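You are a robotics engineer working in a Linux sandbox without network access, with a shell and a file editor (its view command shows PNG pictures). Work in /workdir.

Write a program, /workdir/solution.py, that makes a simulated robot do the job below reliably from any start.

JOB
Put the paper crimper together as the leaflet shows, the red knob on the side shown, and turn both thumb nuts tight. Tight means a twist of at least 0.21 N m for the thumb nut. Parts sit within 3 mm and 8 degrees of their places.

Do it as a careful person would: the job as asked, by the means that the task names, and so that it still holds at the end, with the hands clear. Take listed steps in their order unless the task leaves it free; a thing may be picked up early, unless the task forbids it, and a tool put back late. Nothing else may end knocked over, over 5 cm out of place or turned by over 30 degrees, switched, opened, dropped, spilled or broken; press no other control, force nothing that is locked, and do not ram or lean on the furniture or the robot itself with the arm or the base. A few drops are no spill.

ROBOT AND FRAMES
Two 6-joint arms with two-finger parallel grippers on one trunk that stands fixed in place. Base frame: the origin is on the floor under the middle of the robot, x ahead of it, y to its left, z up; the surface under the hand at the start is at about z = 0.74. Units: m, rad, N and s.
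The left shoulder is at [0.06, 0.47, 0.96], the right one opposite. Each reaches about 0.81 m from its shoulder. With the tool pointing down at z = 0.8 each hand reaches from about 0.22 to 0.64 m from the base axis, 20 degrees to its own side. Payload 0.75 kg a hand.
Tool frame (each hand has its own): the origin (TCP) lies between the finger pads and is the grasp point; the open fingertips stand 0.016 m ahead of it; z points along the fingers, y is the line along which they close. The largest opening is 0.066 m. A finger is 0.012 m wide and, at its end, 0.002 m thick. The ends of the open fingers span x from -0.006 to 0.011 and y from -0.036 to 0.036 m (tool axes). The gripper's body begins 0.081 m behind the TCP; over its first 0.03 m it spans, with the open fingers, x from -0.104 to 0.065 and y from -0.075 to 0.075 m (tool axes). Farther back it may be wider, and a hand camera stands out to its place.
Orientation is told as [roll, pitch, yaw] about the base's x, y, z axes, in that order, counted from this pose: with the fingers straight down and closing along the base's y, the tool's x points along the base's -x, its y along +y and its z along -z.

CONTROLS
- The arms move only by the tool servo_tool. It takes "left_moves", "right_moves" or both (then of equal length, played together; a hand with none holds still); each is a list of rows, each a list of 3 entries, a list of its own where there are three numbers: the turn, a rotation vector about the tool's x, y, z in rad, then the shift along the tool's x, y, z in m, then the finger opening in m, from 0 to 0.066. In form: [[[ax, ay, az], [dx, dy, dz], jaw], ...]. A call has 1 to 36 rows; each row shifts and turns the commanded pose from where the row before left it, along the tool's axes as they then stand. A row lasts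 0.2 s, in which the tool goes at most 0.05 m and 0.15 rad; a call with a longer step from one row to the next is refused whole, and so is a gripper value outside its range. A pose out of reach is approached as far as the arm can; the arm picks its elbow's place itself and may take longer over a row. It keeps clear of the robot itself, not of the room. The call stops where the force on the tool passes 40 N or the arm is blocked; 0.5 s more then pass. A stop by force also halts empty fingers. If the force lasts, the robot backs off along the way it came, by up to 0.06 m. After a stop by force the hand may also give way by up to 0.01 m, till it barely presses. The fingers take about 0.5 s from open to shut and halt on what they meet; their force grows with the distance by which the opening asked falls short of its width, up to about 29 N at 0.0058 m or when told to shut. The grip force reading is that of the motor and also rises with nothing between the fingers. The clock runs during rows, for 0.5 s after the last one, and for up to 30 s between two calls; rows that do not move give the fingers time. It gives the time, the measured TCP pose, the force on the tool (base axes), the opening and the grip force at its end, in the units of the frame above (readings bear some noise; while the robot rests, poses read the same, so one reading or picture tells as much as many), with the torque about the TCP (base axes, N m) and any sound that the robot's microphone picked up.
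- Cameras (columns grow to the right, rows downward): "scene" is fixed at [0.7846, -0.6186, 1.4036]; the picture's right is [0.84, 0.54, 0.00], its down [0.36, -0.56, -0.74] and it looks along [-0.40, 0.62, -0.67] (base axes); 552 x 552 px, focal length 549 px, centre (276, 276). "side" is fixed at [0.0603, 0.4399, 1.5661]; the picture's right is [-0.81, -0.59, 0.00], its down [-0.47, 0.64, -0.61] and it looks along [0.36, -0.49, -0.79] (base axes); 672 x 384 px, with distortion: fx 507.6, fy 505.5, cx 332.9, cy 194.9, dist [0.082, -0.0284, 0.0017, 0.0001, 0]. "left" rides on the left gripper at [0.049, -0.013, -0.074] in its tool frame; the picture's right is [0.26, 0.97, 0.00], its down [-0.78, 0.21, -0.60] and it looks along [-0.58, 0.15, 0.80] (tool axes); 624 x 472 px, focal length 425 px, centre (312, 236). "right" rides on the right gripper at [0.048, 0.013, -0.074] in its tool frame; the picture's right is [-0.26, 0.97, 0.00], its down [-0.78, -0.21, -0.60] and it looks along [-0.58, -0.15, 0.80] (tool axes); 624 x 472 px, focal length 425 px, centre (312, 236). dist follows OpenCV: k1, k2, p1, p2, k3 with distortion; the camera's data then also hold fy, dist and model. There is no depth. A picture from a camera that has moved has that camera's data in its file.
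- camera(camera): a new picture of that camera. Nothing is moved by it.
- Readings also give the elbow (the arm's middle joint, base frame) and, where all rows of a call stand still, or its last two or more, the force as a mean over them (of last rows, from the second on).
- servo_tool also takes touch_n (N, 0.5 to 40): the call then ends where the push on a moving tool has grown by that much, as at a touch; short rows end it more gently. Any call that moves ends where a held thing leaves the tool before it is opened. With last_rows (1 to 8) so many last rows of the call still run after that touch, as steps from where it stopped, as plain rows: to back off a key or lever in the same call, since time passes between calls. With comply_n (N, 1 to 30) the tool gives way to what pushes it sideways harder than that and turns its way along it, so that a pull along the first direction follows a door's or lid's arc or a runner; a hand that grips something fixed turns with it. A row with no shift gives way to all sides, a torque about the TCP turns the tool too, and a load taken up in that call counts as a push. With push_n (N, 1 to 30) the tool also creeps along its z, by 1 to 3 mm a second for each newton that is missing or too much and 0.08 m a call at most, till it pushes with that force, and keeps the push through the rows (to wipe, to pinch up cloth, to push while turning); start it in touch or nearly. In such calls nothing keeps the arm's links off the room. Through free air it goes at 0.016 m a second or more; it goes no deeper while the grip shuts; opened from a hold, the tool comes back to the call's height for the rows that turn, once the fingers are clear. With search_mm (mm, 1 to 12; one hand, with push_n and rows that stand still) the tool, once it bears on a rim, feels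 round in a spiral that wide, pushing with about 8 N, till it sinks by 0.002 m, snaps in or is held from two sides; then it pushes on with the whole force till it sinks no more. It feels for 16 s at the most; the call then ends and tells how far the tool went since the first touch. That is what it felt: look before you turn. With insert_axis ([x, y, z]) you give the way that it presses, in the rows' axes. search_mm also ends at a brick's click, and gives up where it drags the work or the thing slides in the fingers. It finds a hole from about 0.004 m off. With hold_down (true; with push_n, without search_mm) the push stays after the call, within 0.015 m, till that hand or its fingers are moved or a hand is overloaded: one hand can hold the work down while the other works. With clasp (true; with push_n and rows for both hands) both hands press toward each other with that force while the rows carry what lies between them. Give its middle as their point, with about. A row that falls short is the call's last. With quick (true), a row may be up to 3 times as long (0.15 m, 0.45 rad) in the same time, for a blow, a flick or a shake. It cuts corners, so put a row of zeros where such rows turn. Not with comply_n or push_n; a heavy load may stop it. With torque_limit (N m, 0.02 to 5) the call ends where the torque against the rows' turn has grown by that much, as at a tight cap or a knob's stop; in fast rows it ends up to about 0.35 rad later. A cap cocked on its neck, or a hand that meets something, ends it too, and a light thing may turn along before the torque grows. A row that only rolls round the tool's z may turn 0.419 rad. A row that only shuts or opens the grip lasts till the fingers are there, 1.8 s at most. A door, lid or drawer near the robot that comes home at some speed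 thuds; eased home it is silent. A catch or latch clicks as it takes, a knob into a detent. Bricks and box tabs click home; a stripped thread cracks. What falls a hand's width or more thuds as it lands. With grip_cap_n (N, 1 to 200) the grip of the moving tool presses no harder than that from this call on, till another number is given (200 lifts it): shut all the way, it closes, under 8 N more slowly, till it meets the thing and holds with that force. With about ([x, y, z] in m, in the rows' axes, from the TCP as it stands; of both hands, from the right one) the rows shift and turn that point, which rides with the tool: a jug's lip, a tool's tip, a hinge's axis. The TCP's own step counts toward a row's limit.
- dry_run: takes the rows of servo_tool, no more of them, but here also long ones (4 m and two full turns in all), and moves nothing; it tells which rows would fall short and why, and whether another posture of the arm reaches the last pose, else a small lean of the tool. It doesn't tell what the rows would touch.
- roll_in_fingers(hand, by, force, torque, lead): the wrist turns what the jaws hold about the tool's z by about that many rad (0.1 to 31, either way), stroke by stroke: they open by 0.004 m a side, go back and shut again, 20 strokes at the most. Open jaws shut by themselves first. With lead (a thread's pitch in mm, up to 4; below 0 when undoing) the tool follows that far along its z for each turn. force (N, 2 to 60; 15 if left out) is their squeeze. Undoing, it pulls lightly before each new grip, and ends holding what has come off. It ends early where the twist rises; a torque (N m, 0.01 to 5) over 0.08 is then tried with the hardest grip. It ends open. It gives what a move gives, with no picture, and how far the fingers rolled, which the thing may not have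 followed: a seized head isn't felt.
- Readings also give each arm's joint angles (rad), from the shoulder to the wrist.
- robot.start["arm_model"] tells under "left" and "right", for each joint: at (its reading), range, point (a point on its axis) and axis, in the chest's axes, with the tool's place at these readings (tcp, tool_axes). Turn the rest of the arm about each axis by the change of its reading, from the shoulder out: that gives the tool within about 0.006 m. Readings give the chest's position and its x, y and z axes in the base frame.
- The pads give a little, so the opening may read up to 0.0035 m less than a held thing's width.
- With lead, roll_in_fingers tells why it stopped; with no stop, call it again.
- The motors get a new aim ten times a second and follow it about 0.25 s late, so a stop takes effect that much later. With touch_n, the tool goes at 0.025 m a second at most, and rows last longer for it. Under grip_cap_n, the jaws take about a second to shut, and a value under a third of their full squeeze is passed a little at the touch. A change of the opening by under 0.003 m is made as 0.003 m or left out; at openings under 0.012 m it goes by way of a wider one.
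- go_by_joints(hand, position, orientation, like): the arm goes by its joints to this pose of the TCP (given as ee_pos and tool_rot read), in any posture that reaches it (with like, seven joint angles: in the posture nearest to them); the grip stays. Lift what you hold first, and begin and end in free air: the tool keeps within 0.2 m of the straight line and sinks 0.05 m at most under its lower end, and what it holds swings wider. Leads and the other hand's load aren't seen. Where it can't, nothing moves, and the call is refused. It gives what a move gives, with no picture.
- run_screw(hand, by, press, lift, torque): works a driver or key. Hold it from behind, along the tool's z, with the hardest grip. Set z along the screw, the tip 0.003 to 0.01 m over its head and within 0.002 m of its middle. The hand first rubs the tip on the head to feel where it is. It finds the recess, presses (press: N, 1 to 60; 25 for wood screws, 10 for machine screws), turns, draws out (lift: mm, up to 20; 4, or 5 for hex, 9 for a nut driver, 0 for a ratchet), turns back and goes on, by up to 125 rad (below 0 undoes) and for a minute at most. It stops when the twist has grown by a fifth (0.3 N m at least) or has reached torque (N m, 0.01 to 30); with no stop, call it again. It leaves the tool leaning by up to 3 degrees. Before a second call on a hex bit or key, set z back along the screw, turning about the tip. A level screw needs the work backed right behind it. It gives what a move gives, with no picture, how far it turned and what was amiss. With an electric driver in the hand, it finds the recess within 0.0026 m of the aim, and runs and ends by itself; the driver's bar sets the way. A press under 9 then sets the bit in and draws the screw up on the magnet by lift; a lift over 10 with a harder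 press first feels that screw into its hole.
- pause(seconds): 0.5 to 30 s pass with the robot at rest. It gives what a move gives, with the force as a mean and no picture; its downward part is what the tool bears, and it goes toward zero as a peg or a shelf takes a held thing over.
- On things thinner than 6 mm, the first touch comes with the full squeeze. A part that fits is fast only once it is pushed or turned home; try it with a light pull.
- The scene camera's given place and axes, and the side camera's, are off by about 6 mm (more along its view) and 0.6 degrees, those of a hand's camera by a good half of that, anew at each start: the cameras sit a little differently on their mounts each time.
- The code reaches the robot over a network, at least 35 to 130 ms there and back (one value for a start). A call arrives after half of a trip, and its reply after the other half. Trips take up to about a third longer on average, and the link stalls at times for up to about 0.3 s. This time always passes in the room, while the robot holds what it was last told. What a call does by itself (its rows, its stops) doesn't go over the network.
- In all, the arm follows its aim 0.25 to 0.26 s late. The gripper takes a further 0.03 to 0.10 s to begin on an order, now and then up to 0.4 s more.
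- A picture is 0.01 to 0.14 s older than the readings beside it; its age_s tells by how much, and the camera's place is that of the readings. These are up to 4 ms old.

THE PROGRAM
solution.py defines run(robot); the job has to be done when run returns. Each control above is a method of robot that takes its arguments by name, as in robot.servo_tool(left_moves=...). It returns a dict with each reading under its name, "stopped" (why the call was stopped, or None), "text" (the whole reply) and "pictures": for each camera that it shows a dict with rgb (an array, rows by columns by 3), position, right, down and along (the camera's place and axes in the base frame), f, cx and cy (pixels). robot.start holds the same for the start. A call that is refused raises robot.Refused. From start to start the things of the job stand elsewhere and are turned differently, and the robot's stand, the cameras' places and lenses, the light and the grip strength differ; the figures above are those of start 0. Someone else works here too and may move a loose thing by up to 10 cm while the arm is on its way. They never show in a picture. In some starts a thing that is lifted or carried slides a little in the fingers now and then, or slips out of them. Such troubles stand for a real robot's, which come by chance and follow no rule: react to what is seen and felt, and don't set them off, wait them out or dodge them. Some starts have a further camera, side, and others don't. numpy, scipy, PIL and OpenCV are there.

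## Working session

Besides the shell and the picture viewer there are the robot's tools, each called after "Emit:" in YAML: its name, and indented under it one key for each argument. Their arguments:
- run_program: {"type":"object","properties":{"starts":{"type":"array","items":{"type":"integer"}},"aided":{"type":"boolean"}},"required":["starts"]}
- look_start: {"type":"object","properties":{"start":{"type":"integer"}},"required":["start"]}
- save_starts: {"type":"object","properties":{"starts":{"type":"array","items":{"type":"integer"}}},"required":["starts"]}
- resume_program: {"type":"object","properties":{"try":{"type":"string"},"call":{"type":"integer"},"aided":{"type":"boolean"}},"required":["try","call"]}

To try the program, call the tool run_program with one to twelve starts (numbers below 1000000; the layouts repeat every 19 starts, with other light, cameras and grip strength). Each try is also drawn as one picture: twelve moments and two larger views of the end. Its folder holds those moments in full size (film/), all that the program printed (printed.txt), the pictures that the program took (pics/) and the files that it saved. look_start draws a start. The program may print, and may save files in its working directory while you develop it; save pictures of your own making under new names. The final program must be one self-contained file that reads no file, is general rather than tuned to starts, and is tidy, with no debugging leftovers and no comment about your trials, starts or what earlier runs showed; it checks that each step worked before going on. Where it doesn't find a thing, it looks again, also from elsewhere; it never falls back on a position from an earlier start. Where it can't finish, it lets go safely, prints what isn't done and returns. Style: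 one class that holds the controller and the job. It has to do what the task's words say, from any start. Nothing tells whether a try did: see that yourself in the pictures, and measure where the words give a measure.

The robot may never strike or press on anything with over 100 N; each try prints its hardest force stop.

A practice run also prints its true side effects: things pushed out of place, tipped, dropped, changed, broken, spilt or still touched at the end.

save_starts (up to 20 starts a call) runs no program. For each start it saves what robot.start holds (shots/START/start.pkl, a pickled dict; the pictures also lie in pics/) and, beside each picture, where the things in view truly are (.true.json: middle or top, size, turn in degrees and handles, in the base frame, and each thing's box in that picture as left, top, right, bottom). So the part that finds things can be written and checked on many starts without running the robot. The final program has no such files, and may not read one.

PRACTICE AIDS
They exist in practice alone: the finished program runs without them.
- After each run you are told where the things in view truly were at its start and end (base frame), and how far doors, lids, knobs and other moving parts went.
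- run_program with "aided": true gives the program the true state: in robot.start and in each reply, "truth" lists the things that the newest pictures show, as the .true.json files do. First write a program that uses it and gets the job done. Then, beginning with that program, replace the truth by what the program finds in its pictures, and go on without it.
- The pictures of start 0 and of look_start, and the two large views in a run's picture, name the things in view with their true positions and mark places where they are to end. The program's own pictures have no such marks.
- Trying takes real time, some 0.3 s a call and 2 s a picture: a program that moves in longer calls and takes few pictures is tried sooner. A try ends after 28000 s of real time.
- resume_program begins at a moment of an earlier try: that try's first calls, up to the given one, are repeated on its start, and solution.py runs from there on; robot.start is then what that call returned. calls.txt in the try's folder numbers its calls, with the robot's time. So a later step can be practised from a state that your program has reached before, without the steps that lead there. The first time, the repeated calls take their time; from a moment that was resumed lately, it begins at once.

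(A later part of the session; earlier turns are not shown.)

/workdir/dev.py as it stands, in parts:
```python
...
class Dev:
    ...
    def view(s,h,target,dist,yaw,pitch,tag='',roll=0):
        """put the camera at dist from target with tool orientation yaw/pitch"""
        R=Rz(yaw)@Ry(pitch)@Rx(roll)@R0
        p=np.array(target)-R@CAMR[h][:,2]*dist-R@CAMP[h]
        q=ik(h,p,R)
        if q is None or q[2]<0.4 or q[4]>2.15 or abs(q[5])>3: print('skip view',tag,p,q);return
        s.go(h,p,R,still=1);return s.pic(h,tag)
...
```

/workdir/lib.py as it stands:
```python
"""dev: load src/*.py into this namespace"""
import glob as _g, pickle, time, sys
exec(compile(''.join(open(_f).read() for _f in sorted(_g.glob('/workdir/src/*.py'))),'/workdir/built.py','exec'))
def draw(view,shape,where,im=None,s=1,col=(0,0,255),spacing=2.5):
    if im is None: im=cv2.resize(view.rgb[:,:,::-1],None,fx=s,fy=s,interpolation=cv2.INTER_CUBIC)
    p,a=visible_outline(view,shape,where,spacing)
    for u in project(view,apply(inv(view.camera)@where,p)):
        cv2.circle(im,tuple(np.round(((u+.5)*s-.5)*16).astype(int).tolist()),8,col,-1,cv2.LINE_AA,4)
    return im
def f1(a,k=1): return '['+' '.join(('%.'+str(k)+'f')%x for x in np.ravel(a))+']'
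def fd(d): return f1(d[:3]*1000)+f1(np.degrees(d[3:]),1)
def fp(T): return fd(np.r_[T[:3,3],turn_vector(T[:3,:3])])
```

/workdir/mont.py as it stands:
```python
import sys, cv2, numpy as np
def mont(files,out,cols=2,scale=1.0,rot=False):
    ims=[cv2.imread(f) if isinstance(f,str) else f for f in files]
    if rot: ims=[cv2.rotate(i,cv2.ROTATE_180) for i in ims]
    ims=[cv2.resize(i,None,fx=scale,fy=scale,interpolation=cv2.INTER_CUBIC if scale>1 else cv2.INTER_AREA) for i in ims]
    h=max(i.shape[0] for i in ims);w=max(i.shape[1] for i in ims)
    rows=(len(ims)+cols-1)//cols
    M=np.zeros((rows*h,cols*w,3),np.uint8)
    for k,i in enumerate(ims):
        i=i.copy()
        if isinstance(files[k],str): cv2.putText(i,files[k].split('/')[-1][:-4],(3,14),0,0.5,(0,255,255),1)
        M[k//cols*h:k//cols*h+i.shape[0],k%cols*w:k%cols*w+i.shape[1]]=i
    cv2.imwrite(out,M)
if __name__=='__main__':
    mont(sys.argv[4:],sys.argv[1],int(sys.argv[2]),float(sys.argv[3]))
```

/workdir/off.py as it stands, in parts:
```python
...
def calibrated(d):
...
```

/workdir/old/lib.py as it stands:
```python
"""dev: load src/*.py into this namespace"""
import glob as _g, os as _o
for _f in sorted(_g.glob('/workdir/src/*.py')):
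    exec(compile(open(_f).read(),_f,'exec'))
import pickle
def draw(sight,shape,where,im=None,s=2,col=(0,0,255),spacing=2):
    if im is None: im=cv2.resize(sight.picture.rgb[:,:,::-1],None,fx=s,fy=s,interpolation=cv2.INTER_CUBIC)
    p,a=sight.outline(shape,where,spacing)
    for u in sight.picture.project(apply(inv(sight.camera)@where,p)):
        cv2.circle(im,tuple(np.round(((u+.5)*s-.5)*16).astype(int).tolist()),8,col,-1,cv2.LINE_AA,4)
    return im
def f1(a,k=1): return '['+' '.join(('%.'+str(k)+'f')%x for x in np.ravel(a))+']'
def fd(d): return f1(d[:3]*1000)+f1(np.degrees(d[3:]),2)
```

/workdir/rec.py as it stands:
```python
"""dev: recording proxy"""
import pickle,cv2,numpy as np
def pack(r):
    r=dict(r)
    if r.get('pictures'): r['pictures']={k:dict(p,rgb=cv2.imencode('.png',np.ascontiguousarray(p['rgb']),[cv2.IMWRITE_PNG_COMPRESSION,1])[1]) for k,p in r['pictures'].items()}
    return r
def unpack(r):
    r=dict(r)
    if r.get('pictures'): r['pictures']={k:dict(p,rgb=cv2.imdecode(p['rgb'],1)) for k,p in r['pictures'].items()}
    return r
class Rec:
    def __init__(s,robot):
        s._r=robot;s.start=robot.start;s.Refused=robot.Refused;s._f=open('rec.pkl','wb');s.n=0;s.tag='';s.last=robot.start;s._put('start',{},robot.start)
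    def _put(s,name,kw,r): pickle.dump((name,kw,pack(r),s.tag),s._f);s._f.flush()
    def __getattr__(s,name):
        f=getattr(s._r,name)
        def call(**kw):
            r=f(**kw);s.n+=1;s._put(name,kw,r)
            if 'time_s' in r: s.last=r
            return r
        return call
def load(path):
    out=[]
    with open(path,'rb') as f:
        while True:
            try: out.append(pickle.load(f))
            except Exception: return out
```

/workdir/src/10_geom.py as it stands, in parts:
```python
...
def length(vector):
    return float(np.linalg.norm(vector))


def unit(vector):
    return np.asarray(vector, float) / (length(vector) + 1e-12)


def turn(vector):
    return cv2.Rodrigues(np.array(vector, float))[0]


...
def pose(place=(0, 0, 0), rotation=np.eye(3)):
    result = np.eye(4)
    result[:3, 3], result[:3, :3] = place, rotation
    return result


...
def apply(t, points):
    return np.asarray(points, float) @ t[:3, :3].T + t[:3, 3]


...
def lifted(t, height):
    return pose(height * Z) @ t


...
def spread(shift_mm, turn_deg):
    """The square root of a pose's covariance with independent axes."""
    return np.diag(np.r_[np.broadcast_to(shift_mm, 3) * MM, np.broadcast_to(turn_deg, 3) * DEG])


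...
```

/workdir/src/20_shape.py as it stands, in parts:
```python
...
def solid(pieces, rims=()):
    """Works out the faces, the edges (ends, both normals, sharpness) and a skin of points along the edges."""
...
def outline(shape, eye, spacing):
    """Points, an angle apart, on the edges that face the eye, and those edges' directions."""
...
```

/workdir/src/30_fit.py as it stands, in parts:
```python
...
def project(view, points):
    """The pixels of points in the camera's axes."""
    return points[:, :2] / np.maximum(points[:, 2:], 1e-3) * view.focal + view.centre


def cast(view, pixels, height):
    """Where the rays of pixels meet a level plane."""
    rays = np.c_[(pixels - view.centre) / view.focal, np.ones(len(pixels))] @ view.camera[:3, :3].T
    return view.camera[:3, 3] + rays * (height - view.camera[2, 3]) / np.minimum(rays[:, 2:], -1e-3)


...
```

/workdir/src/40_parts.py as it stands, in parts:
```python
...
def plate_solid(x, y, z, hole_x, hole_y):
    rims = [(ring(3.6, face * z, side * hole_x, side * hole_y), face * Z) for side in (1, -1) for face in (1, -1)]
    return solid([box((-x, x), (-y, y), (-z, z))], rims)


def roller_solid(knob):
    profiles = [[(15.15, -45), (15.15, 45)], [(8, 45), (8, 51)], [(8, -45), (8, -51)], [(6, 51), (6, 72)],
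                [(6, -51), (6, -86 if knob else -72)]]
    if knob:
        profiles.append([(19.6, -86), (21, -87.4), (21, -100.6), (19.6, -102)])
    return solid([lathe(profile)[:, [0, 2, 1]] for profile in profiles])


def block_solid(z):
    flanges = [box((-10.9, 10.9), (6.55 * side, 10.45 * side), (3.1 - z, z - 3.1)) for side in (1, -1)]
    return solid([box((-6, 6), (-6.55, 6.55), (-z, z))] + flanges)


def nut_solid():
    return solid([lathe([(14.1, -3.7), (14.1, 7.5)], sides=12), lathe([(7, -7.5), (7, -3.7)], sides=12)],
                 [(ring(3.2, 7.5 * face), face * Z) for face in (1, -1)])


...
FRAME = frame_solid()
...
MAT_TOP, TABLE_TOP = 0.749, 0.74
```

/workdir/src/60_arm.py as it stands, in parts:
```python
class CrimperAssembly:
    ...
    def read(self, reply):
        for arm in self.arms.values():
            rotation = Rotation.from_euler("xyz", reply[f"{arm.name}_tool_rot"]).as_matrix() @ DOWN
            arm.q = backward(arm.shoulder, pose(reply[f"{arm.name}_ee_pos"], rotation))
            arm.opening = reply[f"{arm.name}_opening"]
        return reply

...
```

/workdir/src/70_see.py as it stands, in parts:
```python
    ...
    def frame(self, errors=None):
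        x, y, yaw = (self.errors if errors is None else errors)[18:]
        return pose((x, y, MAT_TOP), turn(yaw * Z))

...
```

View /workdir/v/a.png

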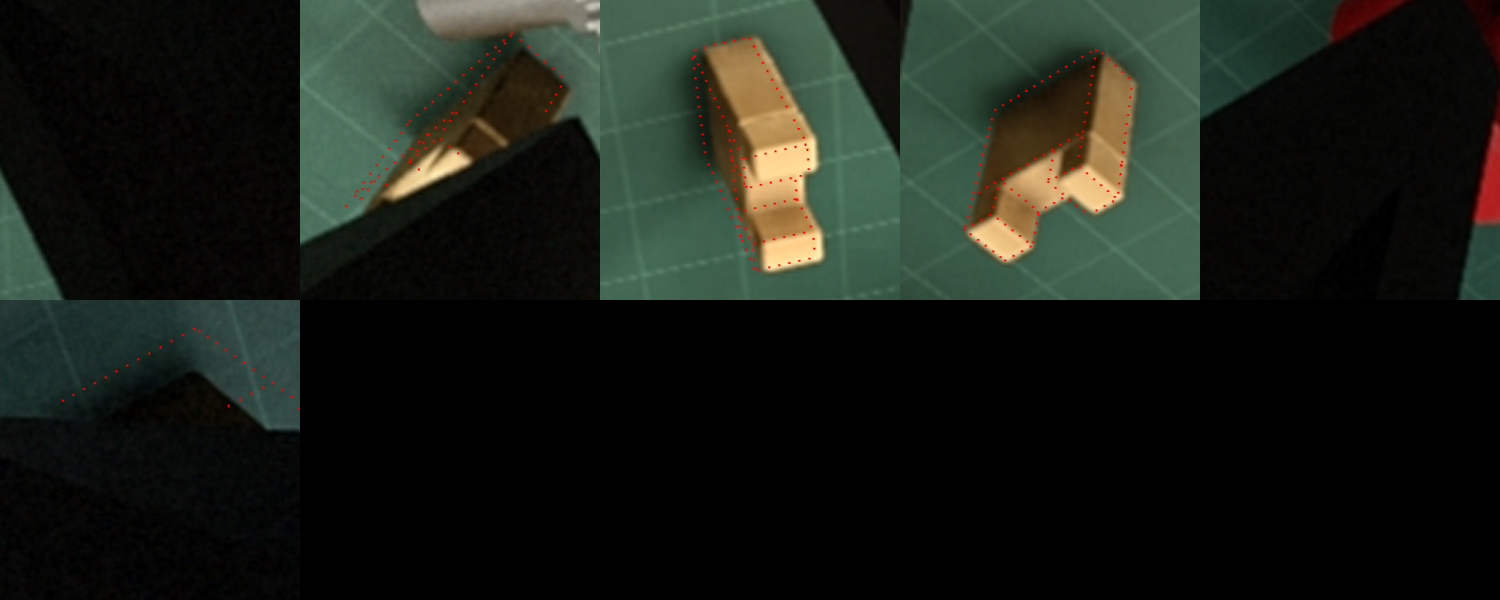

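```bash
cd /workdir; cat >> src/40_parts.py <<'E'
CRADLE = solid([box((-13, 13), (-5, 5), (-16, 6))] + [box((6.5 * s, 13 * s), (-5, 5), (6, 16)) for s in (1, -1)])


def kind(name, shape, colours, lies, yaws, slack, anchor=(0, 0, 0)):
    """A sort of thing. It may lie in any (tilt, clearance over the ground) at any yaw, give or take the slack."""
    lies = [(turn(yaw * DEG * Z) @ turn(np.multiply(tilt, DEG)), height * MM) for tilt, height in lies for yaw in yaws]
    return Record(name=name, shape=shape, colours=colours, lies=lies, slack=slack, anchor=np.multiply(anchor, MM))


FLAT = (0, 0, 0)
BLOCK_LIES = [(FLAT, 0), ((0, 90, 0), 0), ((90, 0, 0), 0)]
STAND = kind("frame", FRAME, ["blue"], [(FLAT, 0)], range(0, 360, 12), spread(6, (3, 3, 5)), (-10, 0, 25))
KNOB_ROLLER = kind("knob roller", roller_solid(True), ["red", "pale"], [(FLAT, 7), ((-2.5, 0, 0), 0)],
                   range(0, 360, 8), spread(3, (2, 0, 3)), (0, -94, 0))
PLAIN_ROLLER = kind("plain roller", roller_solid(False), ["pale"], [(FLAT, 13), (FLAT, 0)], range(0, 180, 8),
                    spread(3, (2, 0, 3)))
BRIDGE = kind("bridge", plate_solid(26, 70, 4.5, -17, 58), ["yellow"], [(FLAT, 6)], range(0, 180, 10), spread(3, 4))
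FEED_PLATE = kind("feed plate", plate_solid(20.9, 45, 4.8, 0, 30), ["wood"], [(FLAT, 6)], range(0, 180, 10),
                  spread(3, 4))
NUT = kind("thumb nut", nut_solid(), ["orange"], [(FLAT, 0)], [0], spread(1.5, (2, 2, 10)))
BRASS = kind("brass block", block_solid(9.25), ["yellow"], BLOCK_LIES, range(0, 180, 15), spread(1.2, 6))
NYLON = kind("nylon block", block_solid(7.8), ["pale"], BLOCK_LIES, range(0, 180, 15), spread(1.2, 6))
REST = kind("cradle", CRADLE, ["wood"], [(FLAT, 0)], [0], spread(1.5, 1))
E
cat > src/35_colour.py <<'E'
# Colours are told relative to the green of the mat, which takes out the camera's cast.

def mat_green(views):
    rgb = np.vstack([view.rgb[::4, ::4].reshape(-1, 3) for view in views]) + 8.0
    return np.median(rgb[rgb[:, 0] < 0.82 * rgb[:, 1]], axis=0)


def colour_masks(view, green):
    level = np.log((cv2.GaussianBlur(view.rgb, (0, 0), 0.7) + np.float32(8)) / green)
    light, red, blue = level[..., 1], level[..., 0] - level[..., 1], level[..., 2] - level[..., 1]
    return {"green": (red < 0.14) & (np.abs(blue) < 0.1) & (light > -0.7),
            "blue": (blue > 0.11) & (red < np.where(light > 0.3, 0.36, 0.2)),
            "grey": (red > 0.17) & (red < 0.5) & (blue > 0.05) & (light < 0.25),
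            "pale": (red > 0.17) & (red < 0.58) & (blue > -0.22) & (blue < 0.2),
            "wood": (red > 0.35 - 0.3 * blue) & (red < 0.62 - 0.5 * blue) & (blue < -0.13) & (blue > -0.7),
            "yellow": (blue < -0.35) & (red < 0.3 - 0.35 * blue),
            "orange": (blue < -0.25) & (red > 0.62 - 0.15 * blue),
            "red": (red > 0.9) & (blue > -0.25)}


def silhouette(view, shape, where, size=None, corner=0, scale=1):
    """A solid's mask in the picture, or in a window of it that is shrunk by a scale."""
    mask = np.zeros((view.size if size is None else size)[::-1], np.uint8)
    for piece in shape.pieces:
        points = apply(inv(view.camera) @ where, piece)
        if (points[:, 2] > 3 * MM).sum() > 2:
            pixels = (project(view, points[points[:, 2] > 3 * MM]) - corner + 0.5) / scale - 0.5
            cv2.fillConvexPoly(mask, cv2.convexHull(np.round(16 * pixels).astype(np.int32)), 1, cv2.LINE_8, 4)
    return mask


def grown(mask, pixels):
    return cv2.dilate(mask.astype(np.uint8), np.ones((2 * pixels + 1,) * 2, np.uint8)) > 0


def colour_votes(view, colours):
    """1 where a picture has one of the colours, -1 where it has not and 0 on its screens."""
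    votes = np.where(np.any([view.colours[colour] for colour in colours], axis=0), np.float32(1), np.float32(-1))
    votes[grown(sum(silhouette(view, *screen) for screen in view.screens), 2)] = 0
    return votes


def colour_fit(view, votes, shape, where):
    """The share of a solid's silhouette that has the colour, less the share of its surroundings."""
    inside = silhouette(view, shape, where) > 0
    about = grown(inside, 3 + int(0.12 * np.sqrt(inside.sum()))) & ~grown(inside, 2)
    fill, halo = ((votes[zone] > 0).sum() / ((votes[zone] != 0).sum() + 10) for zone in (inside, about))
    return fill - halo


def slide_to_votes(view, votes, shape, where):
    """Slides a solid level to where its silhouette gathers the most votes; gives their number and the pose."""
    corners = project(view, apply(inv(view.camera) @ where, shape.corners))
    span = min(np.ptp(corners, axis=0).max(), 900)
    scale = int(span / 45) + 1
    size = np.minimum(np.ptp(corners, axis=0), span) // scale + 6
    corner, size, play = (corners.min(axis=0) - 3 * scale).astype(int), size.astype(int), int(0.3 * span / scale)
    stamp = silhouette(view, shape, where, size, corner, scale)
    stamp = 1.4 * stamp - 0.4 * grown(stamp, 2)
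    shift = np.c_[np.eye(2), play * scale - corner]
    window = cv2.warpAffine(votes, shift, tuple(((size + 2 * play) * scale).tolist()), flags=cv2.INTER_NEAREST)
    window = cv2.resize(window, None, fx=1 / scale, fy=1 / scale, interpolation=cv2.INTER_AREA)
    _, most, _, at = cv2.minMaxLoc(cv2.matchTemplate(window + 0.3 * np.abs(window), stamp.astype(np.float32),
                                                     cv2.TM_CCORR))
    origin = project(view, apply(inv(view.camera), where[None, :3, 3])) + (np.array(at) - play) * scale
    return most * scale**2, pose(cast(view, origin, where[2, 3])[0], where[:3, :3])


E
cat > src/75_find.py <<'E'

    # Finding the parts

    def map_mat(self, views):
        """Takes the mat's extent from where its green lies in the views."""
        points = np.vstack([cast(view, np.argwhere(cv2.erode(np.uint8(view.colours["green"]), np.ones((3, 3))).T),
                                 MAT_TOP)[:, :2] for view in views])
        cells = np.histogram2d(*points.T, bins=(500, 1000), range=((0, 1), (-1, 1)))[0] > 0
        _, _, stats, _ = cv2.connectedComponentsWithStats(cv2.morphologyEx(np.uint8(cells), cv2.MORPH_OPEN, np.ones((5, 5))))
        y, x, width, depth, _ = stats[1 + stats[1:, 4].argmax()]
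        self.mat = np.array([[x, y], [x + depth, y + width]]) * 2 * MM - [0, 1]

    def inside_mat(self, points):
        """How far points are inside the mat's edge, seen from above."""
        return np.minimum(points[..., :2] - self.mat[0], self.mat[1] - points[..., :2]).min(axis=-1)

    def resting(self, shape, where, clearance=0.0):
        """A pose raised or lowered until the solid touches the mat or the table."""
        points = apply(where, shape.skin)
        ground = np.where(self.inside_mat(points) > 0, MAT_TOP, TABLE_TOP)
        return lifted(where, (ground - points[:, 2]).max() + clearance)

    def check(self, view, votes, sort, guess, slack):
        """Fits a sort of part near a guess and rates the fit by edges and colour."""
        found = fit(view, sort.shape, guess, slack, spacing=2.0)
        found.colour = colour_fit(view, votes, sort.shape, found.pose)
        found.shown = found.count / (len(outline(sort.shape, apply(inv(found.pose), view.camera[:3, 3]), 2 / view.focal)[0]) + 1)
        found.merit += found.colour
        found.good = found.match > 0.5 and found.colour > 0.4
        return found

    def search(self, view, sort):
        """All the things of a sort that a view shows."""
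        votes, finds = colour_votes(view, sort.colours), []
        _, _, stats, middles = cv2.connectedComponentsWithStats(np.uint8(view.colours[sort.colours[0]] & (votes > 0)))
        for area, middle in zip(stats[1:, 4], middles[1:]):
            place = cast(view, middle[None], MAT_TOP + 0.015)[0]
            face = (np.sort(np.ptp(sort.shape.corners, axis=0))[:2].prod() * (view.focal / length(place - view.camera[:3, 3])) ** 2)
            if area < 0.25 * face or self.inside_mat(place) < -0.06:
                continue
            lies = list(sort.lies)
            edge = [self.inside_mat(place + step) for step in (X * MM, -X * MM, Y * MM, -Y * MM)]
            if sort in (BRASS, NYLON) and abs(edge[0]) < 0.02:
                axis = unit([edge[2] - edge[3], edge[1] - edge[0], 0])
                lies += [(turn(tilt * DEG * axis) @ rotation, 0) for rotation, _ in sort.lies for tilt in (20, 38)]
            guesses = []
            for rotation, clearance in lies:
                where = pose(place, rotation)
                for _ in range(2):
                    height = apply(self.resting(sort.shape, where, clearance), sort.anchor)[2]
                    where = pose(cast(view, middle[None], height)[0] - rotation @ sort.anchor, rotation)
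                guesses.append(slide_to_votes(view, votes, sort.shape, where))
            guesses.sort(key=lambda guess: -guess[0])
            fits = [self.check(view, votes, sort, where, sort.slack) for _, where in guesses[:6]]
            finds.append(max(fits, key=lambda found: found.merit))
        return finds
E
python - <<'E'
s=open('/workdir/src/70_see.py').read()
open('/workdir/src/70_see.py','w').write(s)
E
cat > t.py <<'E'
from off import *
from mont import mont
d='runs/013_start'+sys.argv[1]
c,V,T=calibrated(d)
for a in c.arms.values():
    g=mat_green([v for v in V if v.arm is a][:5])
    for v in V:
        if v.arm is a: v.colours=colour_masks(v,g)
c.map_mat([v for v in V if v.tag=='survey']); b=[t for t in T if 'board' in t['name']][0]['centre']
print(f1((c.mat-b[:2])*1000))
PAL={'green':(0,120,0),'blue':(255,150,0),'pale':(255,255,255),'grey':(90,90,90),'wood':(40,90,160),'yellow':(0,255,255),'orange':(0,128,255),'red':(0,0,255)}
ims=[]
for v in V[:12]:
    im=np.zeros_like(v.rgb)
    for k,col in PAL.items(): im[v.colours[k]]=col
    ims.append(im)
mont(ims,'v/a.png',4,.62)
E
./py t.py 5
```

```text
[-170.0 -409.0 168.0 409.0]
```

View /workdir/v/a.png

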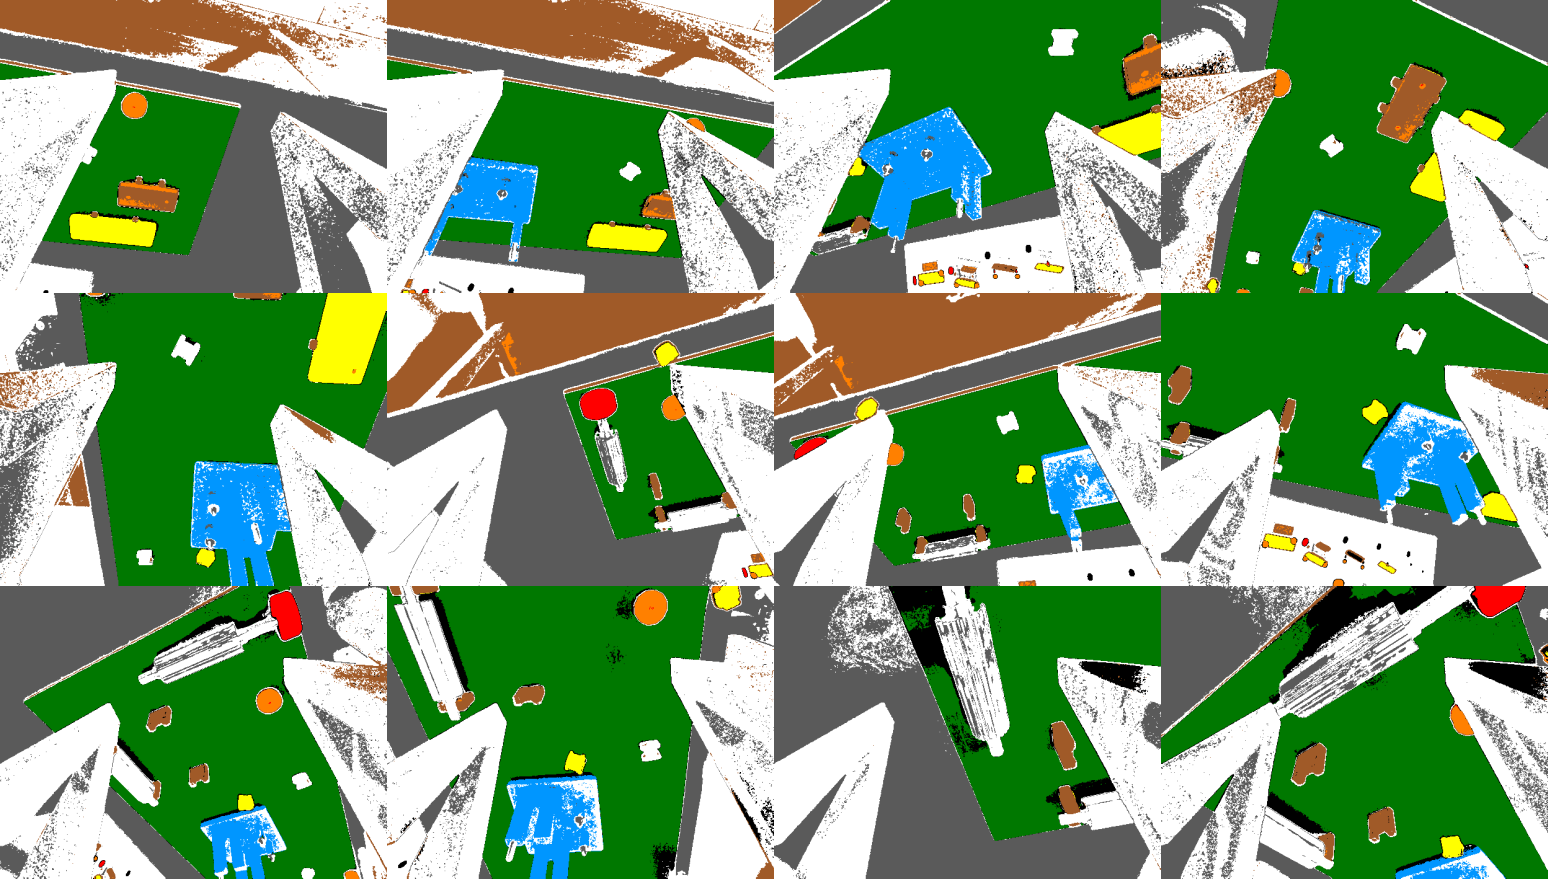

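```bash
cd /workdir; python - <<'E'
s=open('/workdir/src/35_colour.py').read()
a=s.index("def colour_masks"); b=s.index("def silhouette")
s=s[:a]+'''def colour_masks(view, green, over_mat=True):
    level = np.log((cv2.GaussianBlur(view.rgb, (0, 0), 0.7) + np.float32(8)) / green)
    light, red, blue = level[..., 1], level[..., 0] - level[..., 1], level[..., 2] - level[..., 1]
    unlike_table = over_mat | (blue < 0.04) | (light > 0.3)
    return {"green": (red < 0.14) & (np.abs(blue) < 0.1) & (light > -0.7),
            "blue": (blue > 0.11) & (red < np.where(light > 0.3, 0.36, 0.2)),
            "pale": (red > 0.17) & (red < 0.58) & (np.abs(blue) < 0.21) & (light > -1) & unlike_table,
            "wood": (red > 0.35 - 0.3 * blue) & (red < 0.62 - 0.5 * blue) & (blue < -0.13) & (blue > -0.7),
            "yellow": (blue < -0.35) & (red < 0.3 - 0.35 * blue),
            "orange": (blue < -0.25) & (red > 0.62 - 0.15 * blue),
            "red": (red > 0.9) & (blue > -0.25)}


'''+s[b:]
open('/workdir/src/35_colour.py','w').write(s)
s=open('/workdir/src/75_find.py').read()
s=s.replace('''np.uint8(view.colours["green"])''','''np.uint8(colour_masks(view, view.arm.green)["green"])''')
s=s.replace('''    def resting(self''','''    def tint(self, view):
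        top = Record(pieces=[box(*self.mat.T, [MAT_TOP])])
        view.colours = colour_masks(view, view.arm.green, silhouette(view, top, np.eye(4)) > 0)

    def resting(self''')
s=s.replace('''cv2.connectedComponentsWithStats(np.uint8(view.colours[sort.colours[0]] & (votes > 0)))''','''cv2.connectedComponentsWithStats(cv2.morphologyEx(np.uint8(view.colours[sort.colours[0]] & (votes > 0)), cv2.MORPH_OPEN, np.ones((4, 4))))''')
open('/workdir/src/75_find.py','w').write(s)
E
cat > t.py <<'E'
from off import *
from mont import mont
KEY={'knob roller':'knob','plain roller':'plain','bridge':'bridge','feed plate':'feed','thumb nut':'nut','brass block':'brass','nylon block':'nylon'}
for n in sys.argv[1:]:
    d='runs/013_start'+n
    c,V,T=calibrated(d); t0=time.time()
    for a in c.arms.values(): a.green=mat_green([v for v in V if v.arm is a][:5])
    S=[v for v in V if v.tag=='survey']
    c.map_mat(S); b=[t for t in T if 'board' in t['name']][0]['centre']
    print(d,f1((c.mat-b[:2])*1000))
    for v in V: c.tint(v); v.screens.append((FRAME,c.frame()))
    for sort in (KNOB_ROLLER,PLAIN_ROLLER,BRIDGE,FEED_PLATE,NUT,BRASS,NYLON,REST):
        F=[];t1=time.time()
        for i,v in enumerate(S):
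            for f in c.search(v,sort): f.i=i;F.append(f)
        F.sort(key=lambda f:-f.merit)
        txt='';kept=[]
        for f in F:
            p=apply(f.pose,(0,-.015,0)) if sort is KNOB_ROLLER else f.pose[:3,3]
            if sort is REST: e=min(length(p[:2]-np.add(b[:2],(x,-.26+y))) for x in(.019,.104) for y in(.06,-.06))
            else: e=min(length(p-t['centre']) for t in T if KEY[sort.name] in t['name'])
            if f.good or e<.006: txt+=' %s%.2f/%.2f/%.1f:%.0f'%('' if f.good else '!',f.match,f.colour,f.shown,e*1000)
            if f.good and len(kept)<(2 if sort in(NUT,BRASS,NYLON) else 4 if sort is REST else 1) and all(length(f.pose[:3,3]-o.pose[:3,3])>.015 for o in kept): kept.append(f)
        print('  %-12s %d %.1fs'%(sort.name,len(F),time.time()-t1),txt)
        for v in V: v.screens+=[(sort.shape,f.pose) for f in kept]
E
./py t.py 5 9
```

```text
runs/013_start5 [-170.0 -409.0 168.0 409.0]
  knob roller  2 1.4s  0.69/0.92/0.8:1 0.64/0.97/0.9:2
  plain roller 34 8.2s  0.81/0.96/0.4:2 0.84/0.91/0.8:2 0.77/0.94/0.7:1 0.82/0.86/0.6:2 0.83/0.85/0.3:3 0.78/0.85/0.8:1 0.66/0.84/0.2:534 0.51/0.61/0.2:596
  bridge       18 4.4s  0.98/0.99/1.0:2 0.96/0.99/0.3:3 0.97/1.00/0.5:1 0.95/0.99/1.0:1 0.95/0.99/0.6:1 0.93/0.99/0.3:29 0.94/0.99/0.6:1 0.56/0.54/0.1:397
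  feed plate   37 8.4s  0.99/1.00/0.2:383 0.95/0.93/1.0:2 0.95/0.90/1.0:3 0.95/0.90/1.0:2 0.94/0.89/0.5:2 0.95/0.86/0.5:2 0.92/0.86/0.1:513 0.70/0.77/0.5:353 0.61/0.65/0.1:552 0.62/0.61/0.4:31 0.54/0.51/0.3:565 0.61/0.43/0.2:602 0.51/0.49/0.4:662 0.52/0.46/0.4:370
  thumb nut    14 0.3s  0.92/0.97/0.4:1 0.91/0.96/0.7:1 0.90/0.96/0.3:1 0.81/0.95/0.4:1 0.80/0.92/0.7:1 0.74/0.98/0.7:1 0.68/0.87/0.3:2 !0.00/0.85/0.0:3
  brass block  11 1.9s  0.81/0.97/0.8:1 0.78/0.96/0.7:2 0.77/0.96/0.8:0 0.77/0.94/0.8:1 0.80/0.89/0.5:3 0.77/0.90/0.8:1 0.87/0.80/0.5:1 0.80/0.85/0.9:1 0.70/0.94/0.4:2 0.74/0.85/0.6:1 0.67/0.71/0.6:1
  nylon block  56 10.2s  0.88/0.99/0.8:2 0.88/0.99/0.9:1 0.87/0.98/0.8:1 0.86/0.99/0.8:1 0.86/0.99/0.8:0 0.88/0.95/0.7:3 0.81/0.98/0.8:2 0.86/0.93/0.7:2 0.80/0.98/0.8:2 0.83/0.94/0.3:2 0.81/0.95/0.7:1 0.75/0.96/0.6:2 0.89/0.67/0.4:107 0.67/0.75/0.2:357 0.58/0.81/0.2:313 0.86/0.46/0.4:225 0.50/0.80/0.3:204 0.71/0.49/0.6:119 0.74/0.45/0.2:115
  cradle       36 0.7s  0.85/0.94/0.4:2 0.88/0.89/0.5:470 0.84/0.81/0.2:4 0.75/0.90/0.5:3 0.71/0.91/0.7:1 0.78/0.82/0.6:2 0.74/0.82/0.5:3 0.76/0.81/0.9:2 0.70/0.85/0.8:2 0.71/0.84/0.6:2 0.71/0.84/0.9:3 0.68/0.85/0.9:3 0.71/0.81/0.7:2 0.70/0.80/0.9:1 0.57/0.90/0.9:3 0.63/0.84/0.1:6 0.68/0.77/0.5:2 0.64/0.81/0.9:2 0.64/0.75/0.9:3 0.66/0.64/0.3:5
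runs/013_start9 [-172.0 -411.0 170.0 409.0]
  knob roller  5 1.8s  0.71/0.93/0.7:3 0.71/0.89/0.8:1 0.67/0.89/0.4:0 0.67/0.89/0.4:0 0.53/0.95/0.3:10
  plain roller 37 8.4s  0.98/0.98/0.1:435 0.97/0.96/0.1:30 0.81/0.94/0.8:2 0.87/0.87/0.4:2 0.79/0.88/0.6:2 0.76/0.90/0.8:3 0.64/0.62/0.4:441 0.55/0.66/0.5:12
  bridge       17 4.3s  0.96/0.99/0.2:3 0.95/0.99/0.7:1 0.94/0.99/0.7:3 0.93/0.99/0.9:2 0.91/0.99/0.8:2 0.92/0.97/0.3:2 0.88/0.99/0.9:3 0.86/0.97/0.6:3 0.52/0.61/0.1:573
  feed plate   35 8.8s  0.92/0.86/1.0:2 0.82/0.92/1.0:1 0.88/0.84/1.0:3 0.86/0.86/0.5:1 0.79/0.93/0.5:2 0.78/0.93/0.5:3 0.88/0.84/1.0:2 0.87/0.84/1.0:2 0.80/0.84/0.3:35 0.75/0.81/0.2:226 0.70/0.77/0.4:239 0.61/0.80/0.1:538 0.60/0.60/0.2:327 0.63/0.48/0.2:513 0.69/0.43/0.8:724 0.52/0.52/0.5:267
  thumb nut    10 0.2s  0.85/0.97/0.7:1 0.88/0.94/0.7:1 0.87/0.93/0.7:3 0.89/0.91/0.7:1 0.84/0.95/0.7:2 0.82/0.92/0.7:2 0.88/0.80/0.8:4 !0.29/0.64/0.2:5
  brass block  9 1.6s  0.89/0.93/0.8:1 0.86/0.95/0.8:1 0.91/0.90/0.8:1 0.84/0.93/0.8:0 0.83/0.83/0.7:1 0.74/0.91/0.4:11 0.84/0.73/0.5:1 0.81/0.47/0.7:1 0.66/0.58/0.8:19
  nylon block  60 11.2s  0.88/0.97/0.8:2 0.87/0.96/0.8:0 0.86/0.98/0.8:1 0.81/0.97/0.7:3 0.82/0.95/0.8:1 0.84/0.91/0.7:2 0.77/0.92/0.8:6 0.69/0.94/0.8:4 0.60/0.88/0.6:8 0.59/0.74/0.4:433 0.74/0.53/0.3:167 0.77/0.50/0.3:375 0.56/0.62/0.5:380 0.55/0.63/0.5:370 0.65/0.47/0.6:184 0.53/0.53/0.8:190 0.54/0.46/0.7:289 0.55/0.42/0.7:276 0.50/0.47/0.8:277 0.52/0.42/0.7:290
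  cradle       36 0.8s  0.71/0.87/0.9:2 0.67/0.82/0.2:5 0.67/0.79/0.9:2 0.72/0.71/0.8:2 0.69/0.73/0.9:4 0.63/0.76/0.9:2 0.67/0.72/0.9:1 0.76/0.60/0.9:1 0.59/0.66/0.8:5 0.67/0.57/0.8:1 0.54/0.65/0.9:2 0.67/0.50/0.9:4 0.62/0.50/0.9:3 0.58/0.48/0.9:2 !0.47/0.55/0.7:3 !0.64/0.25/0.9:5
```

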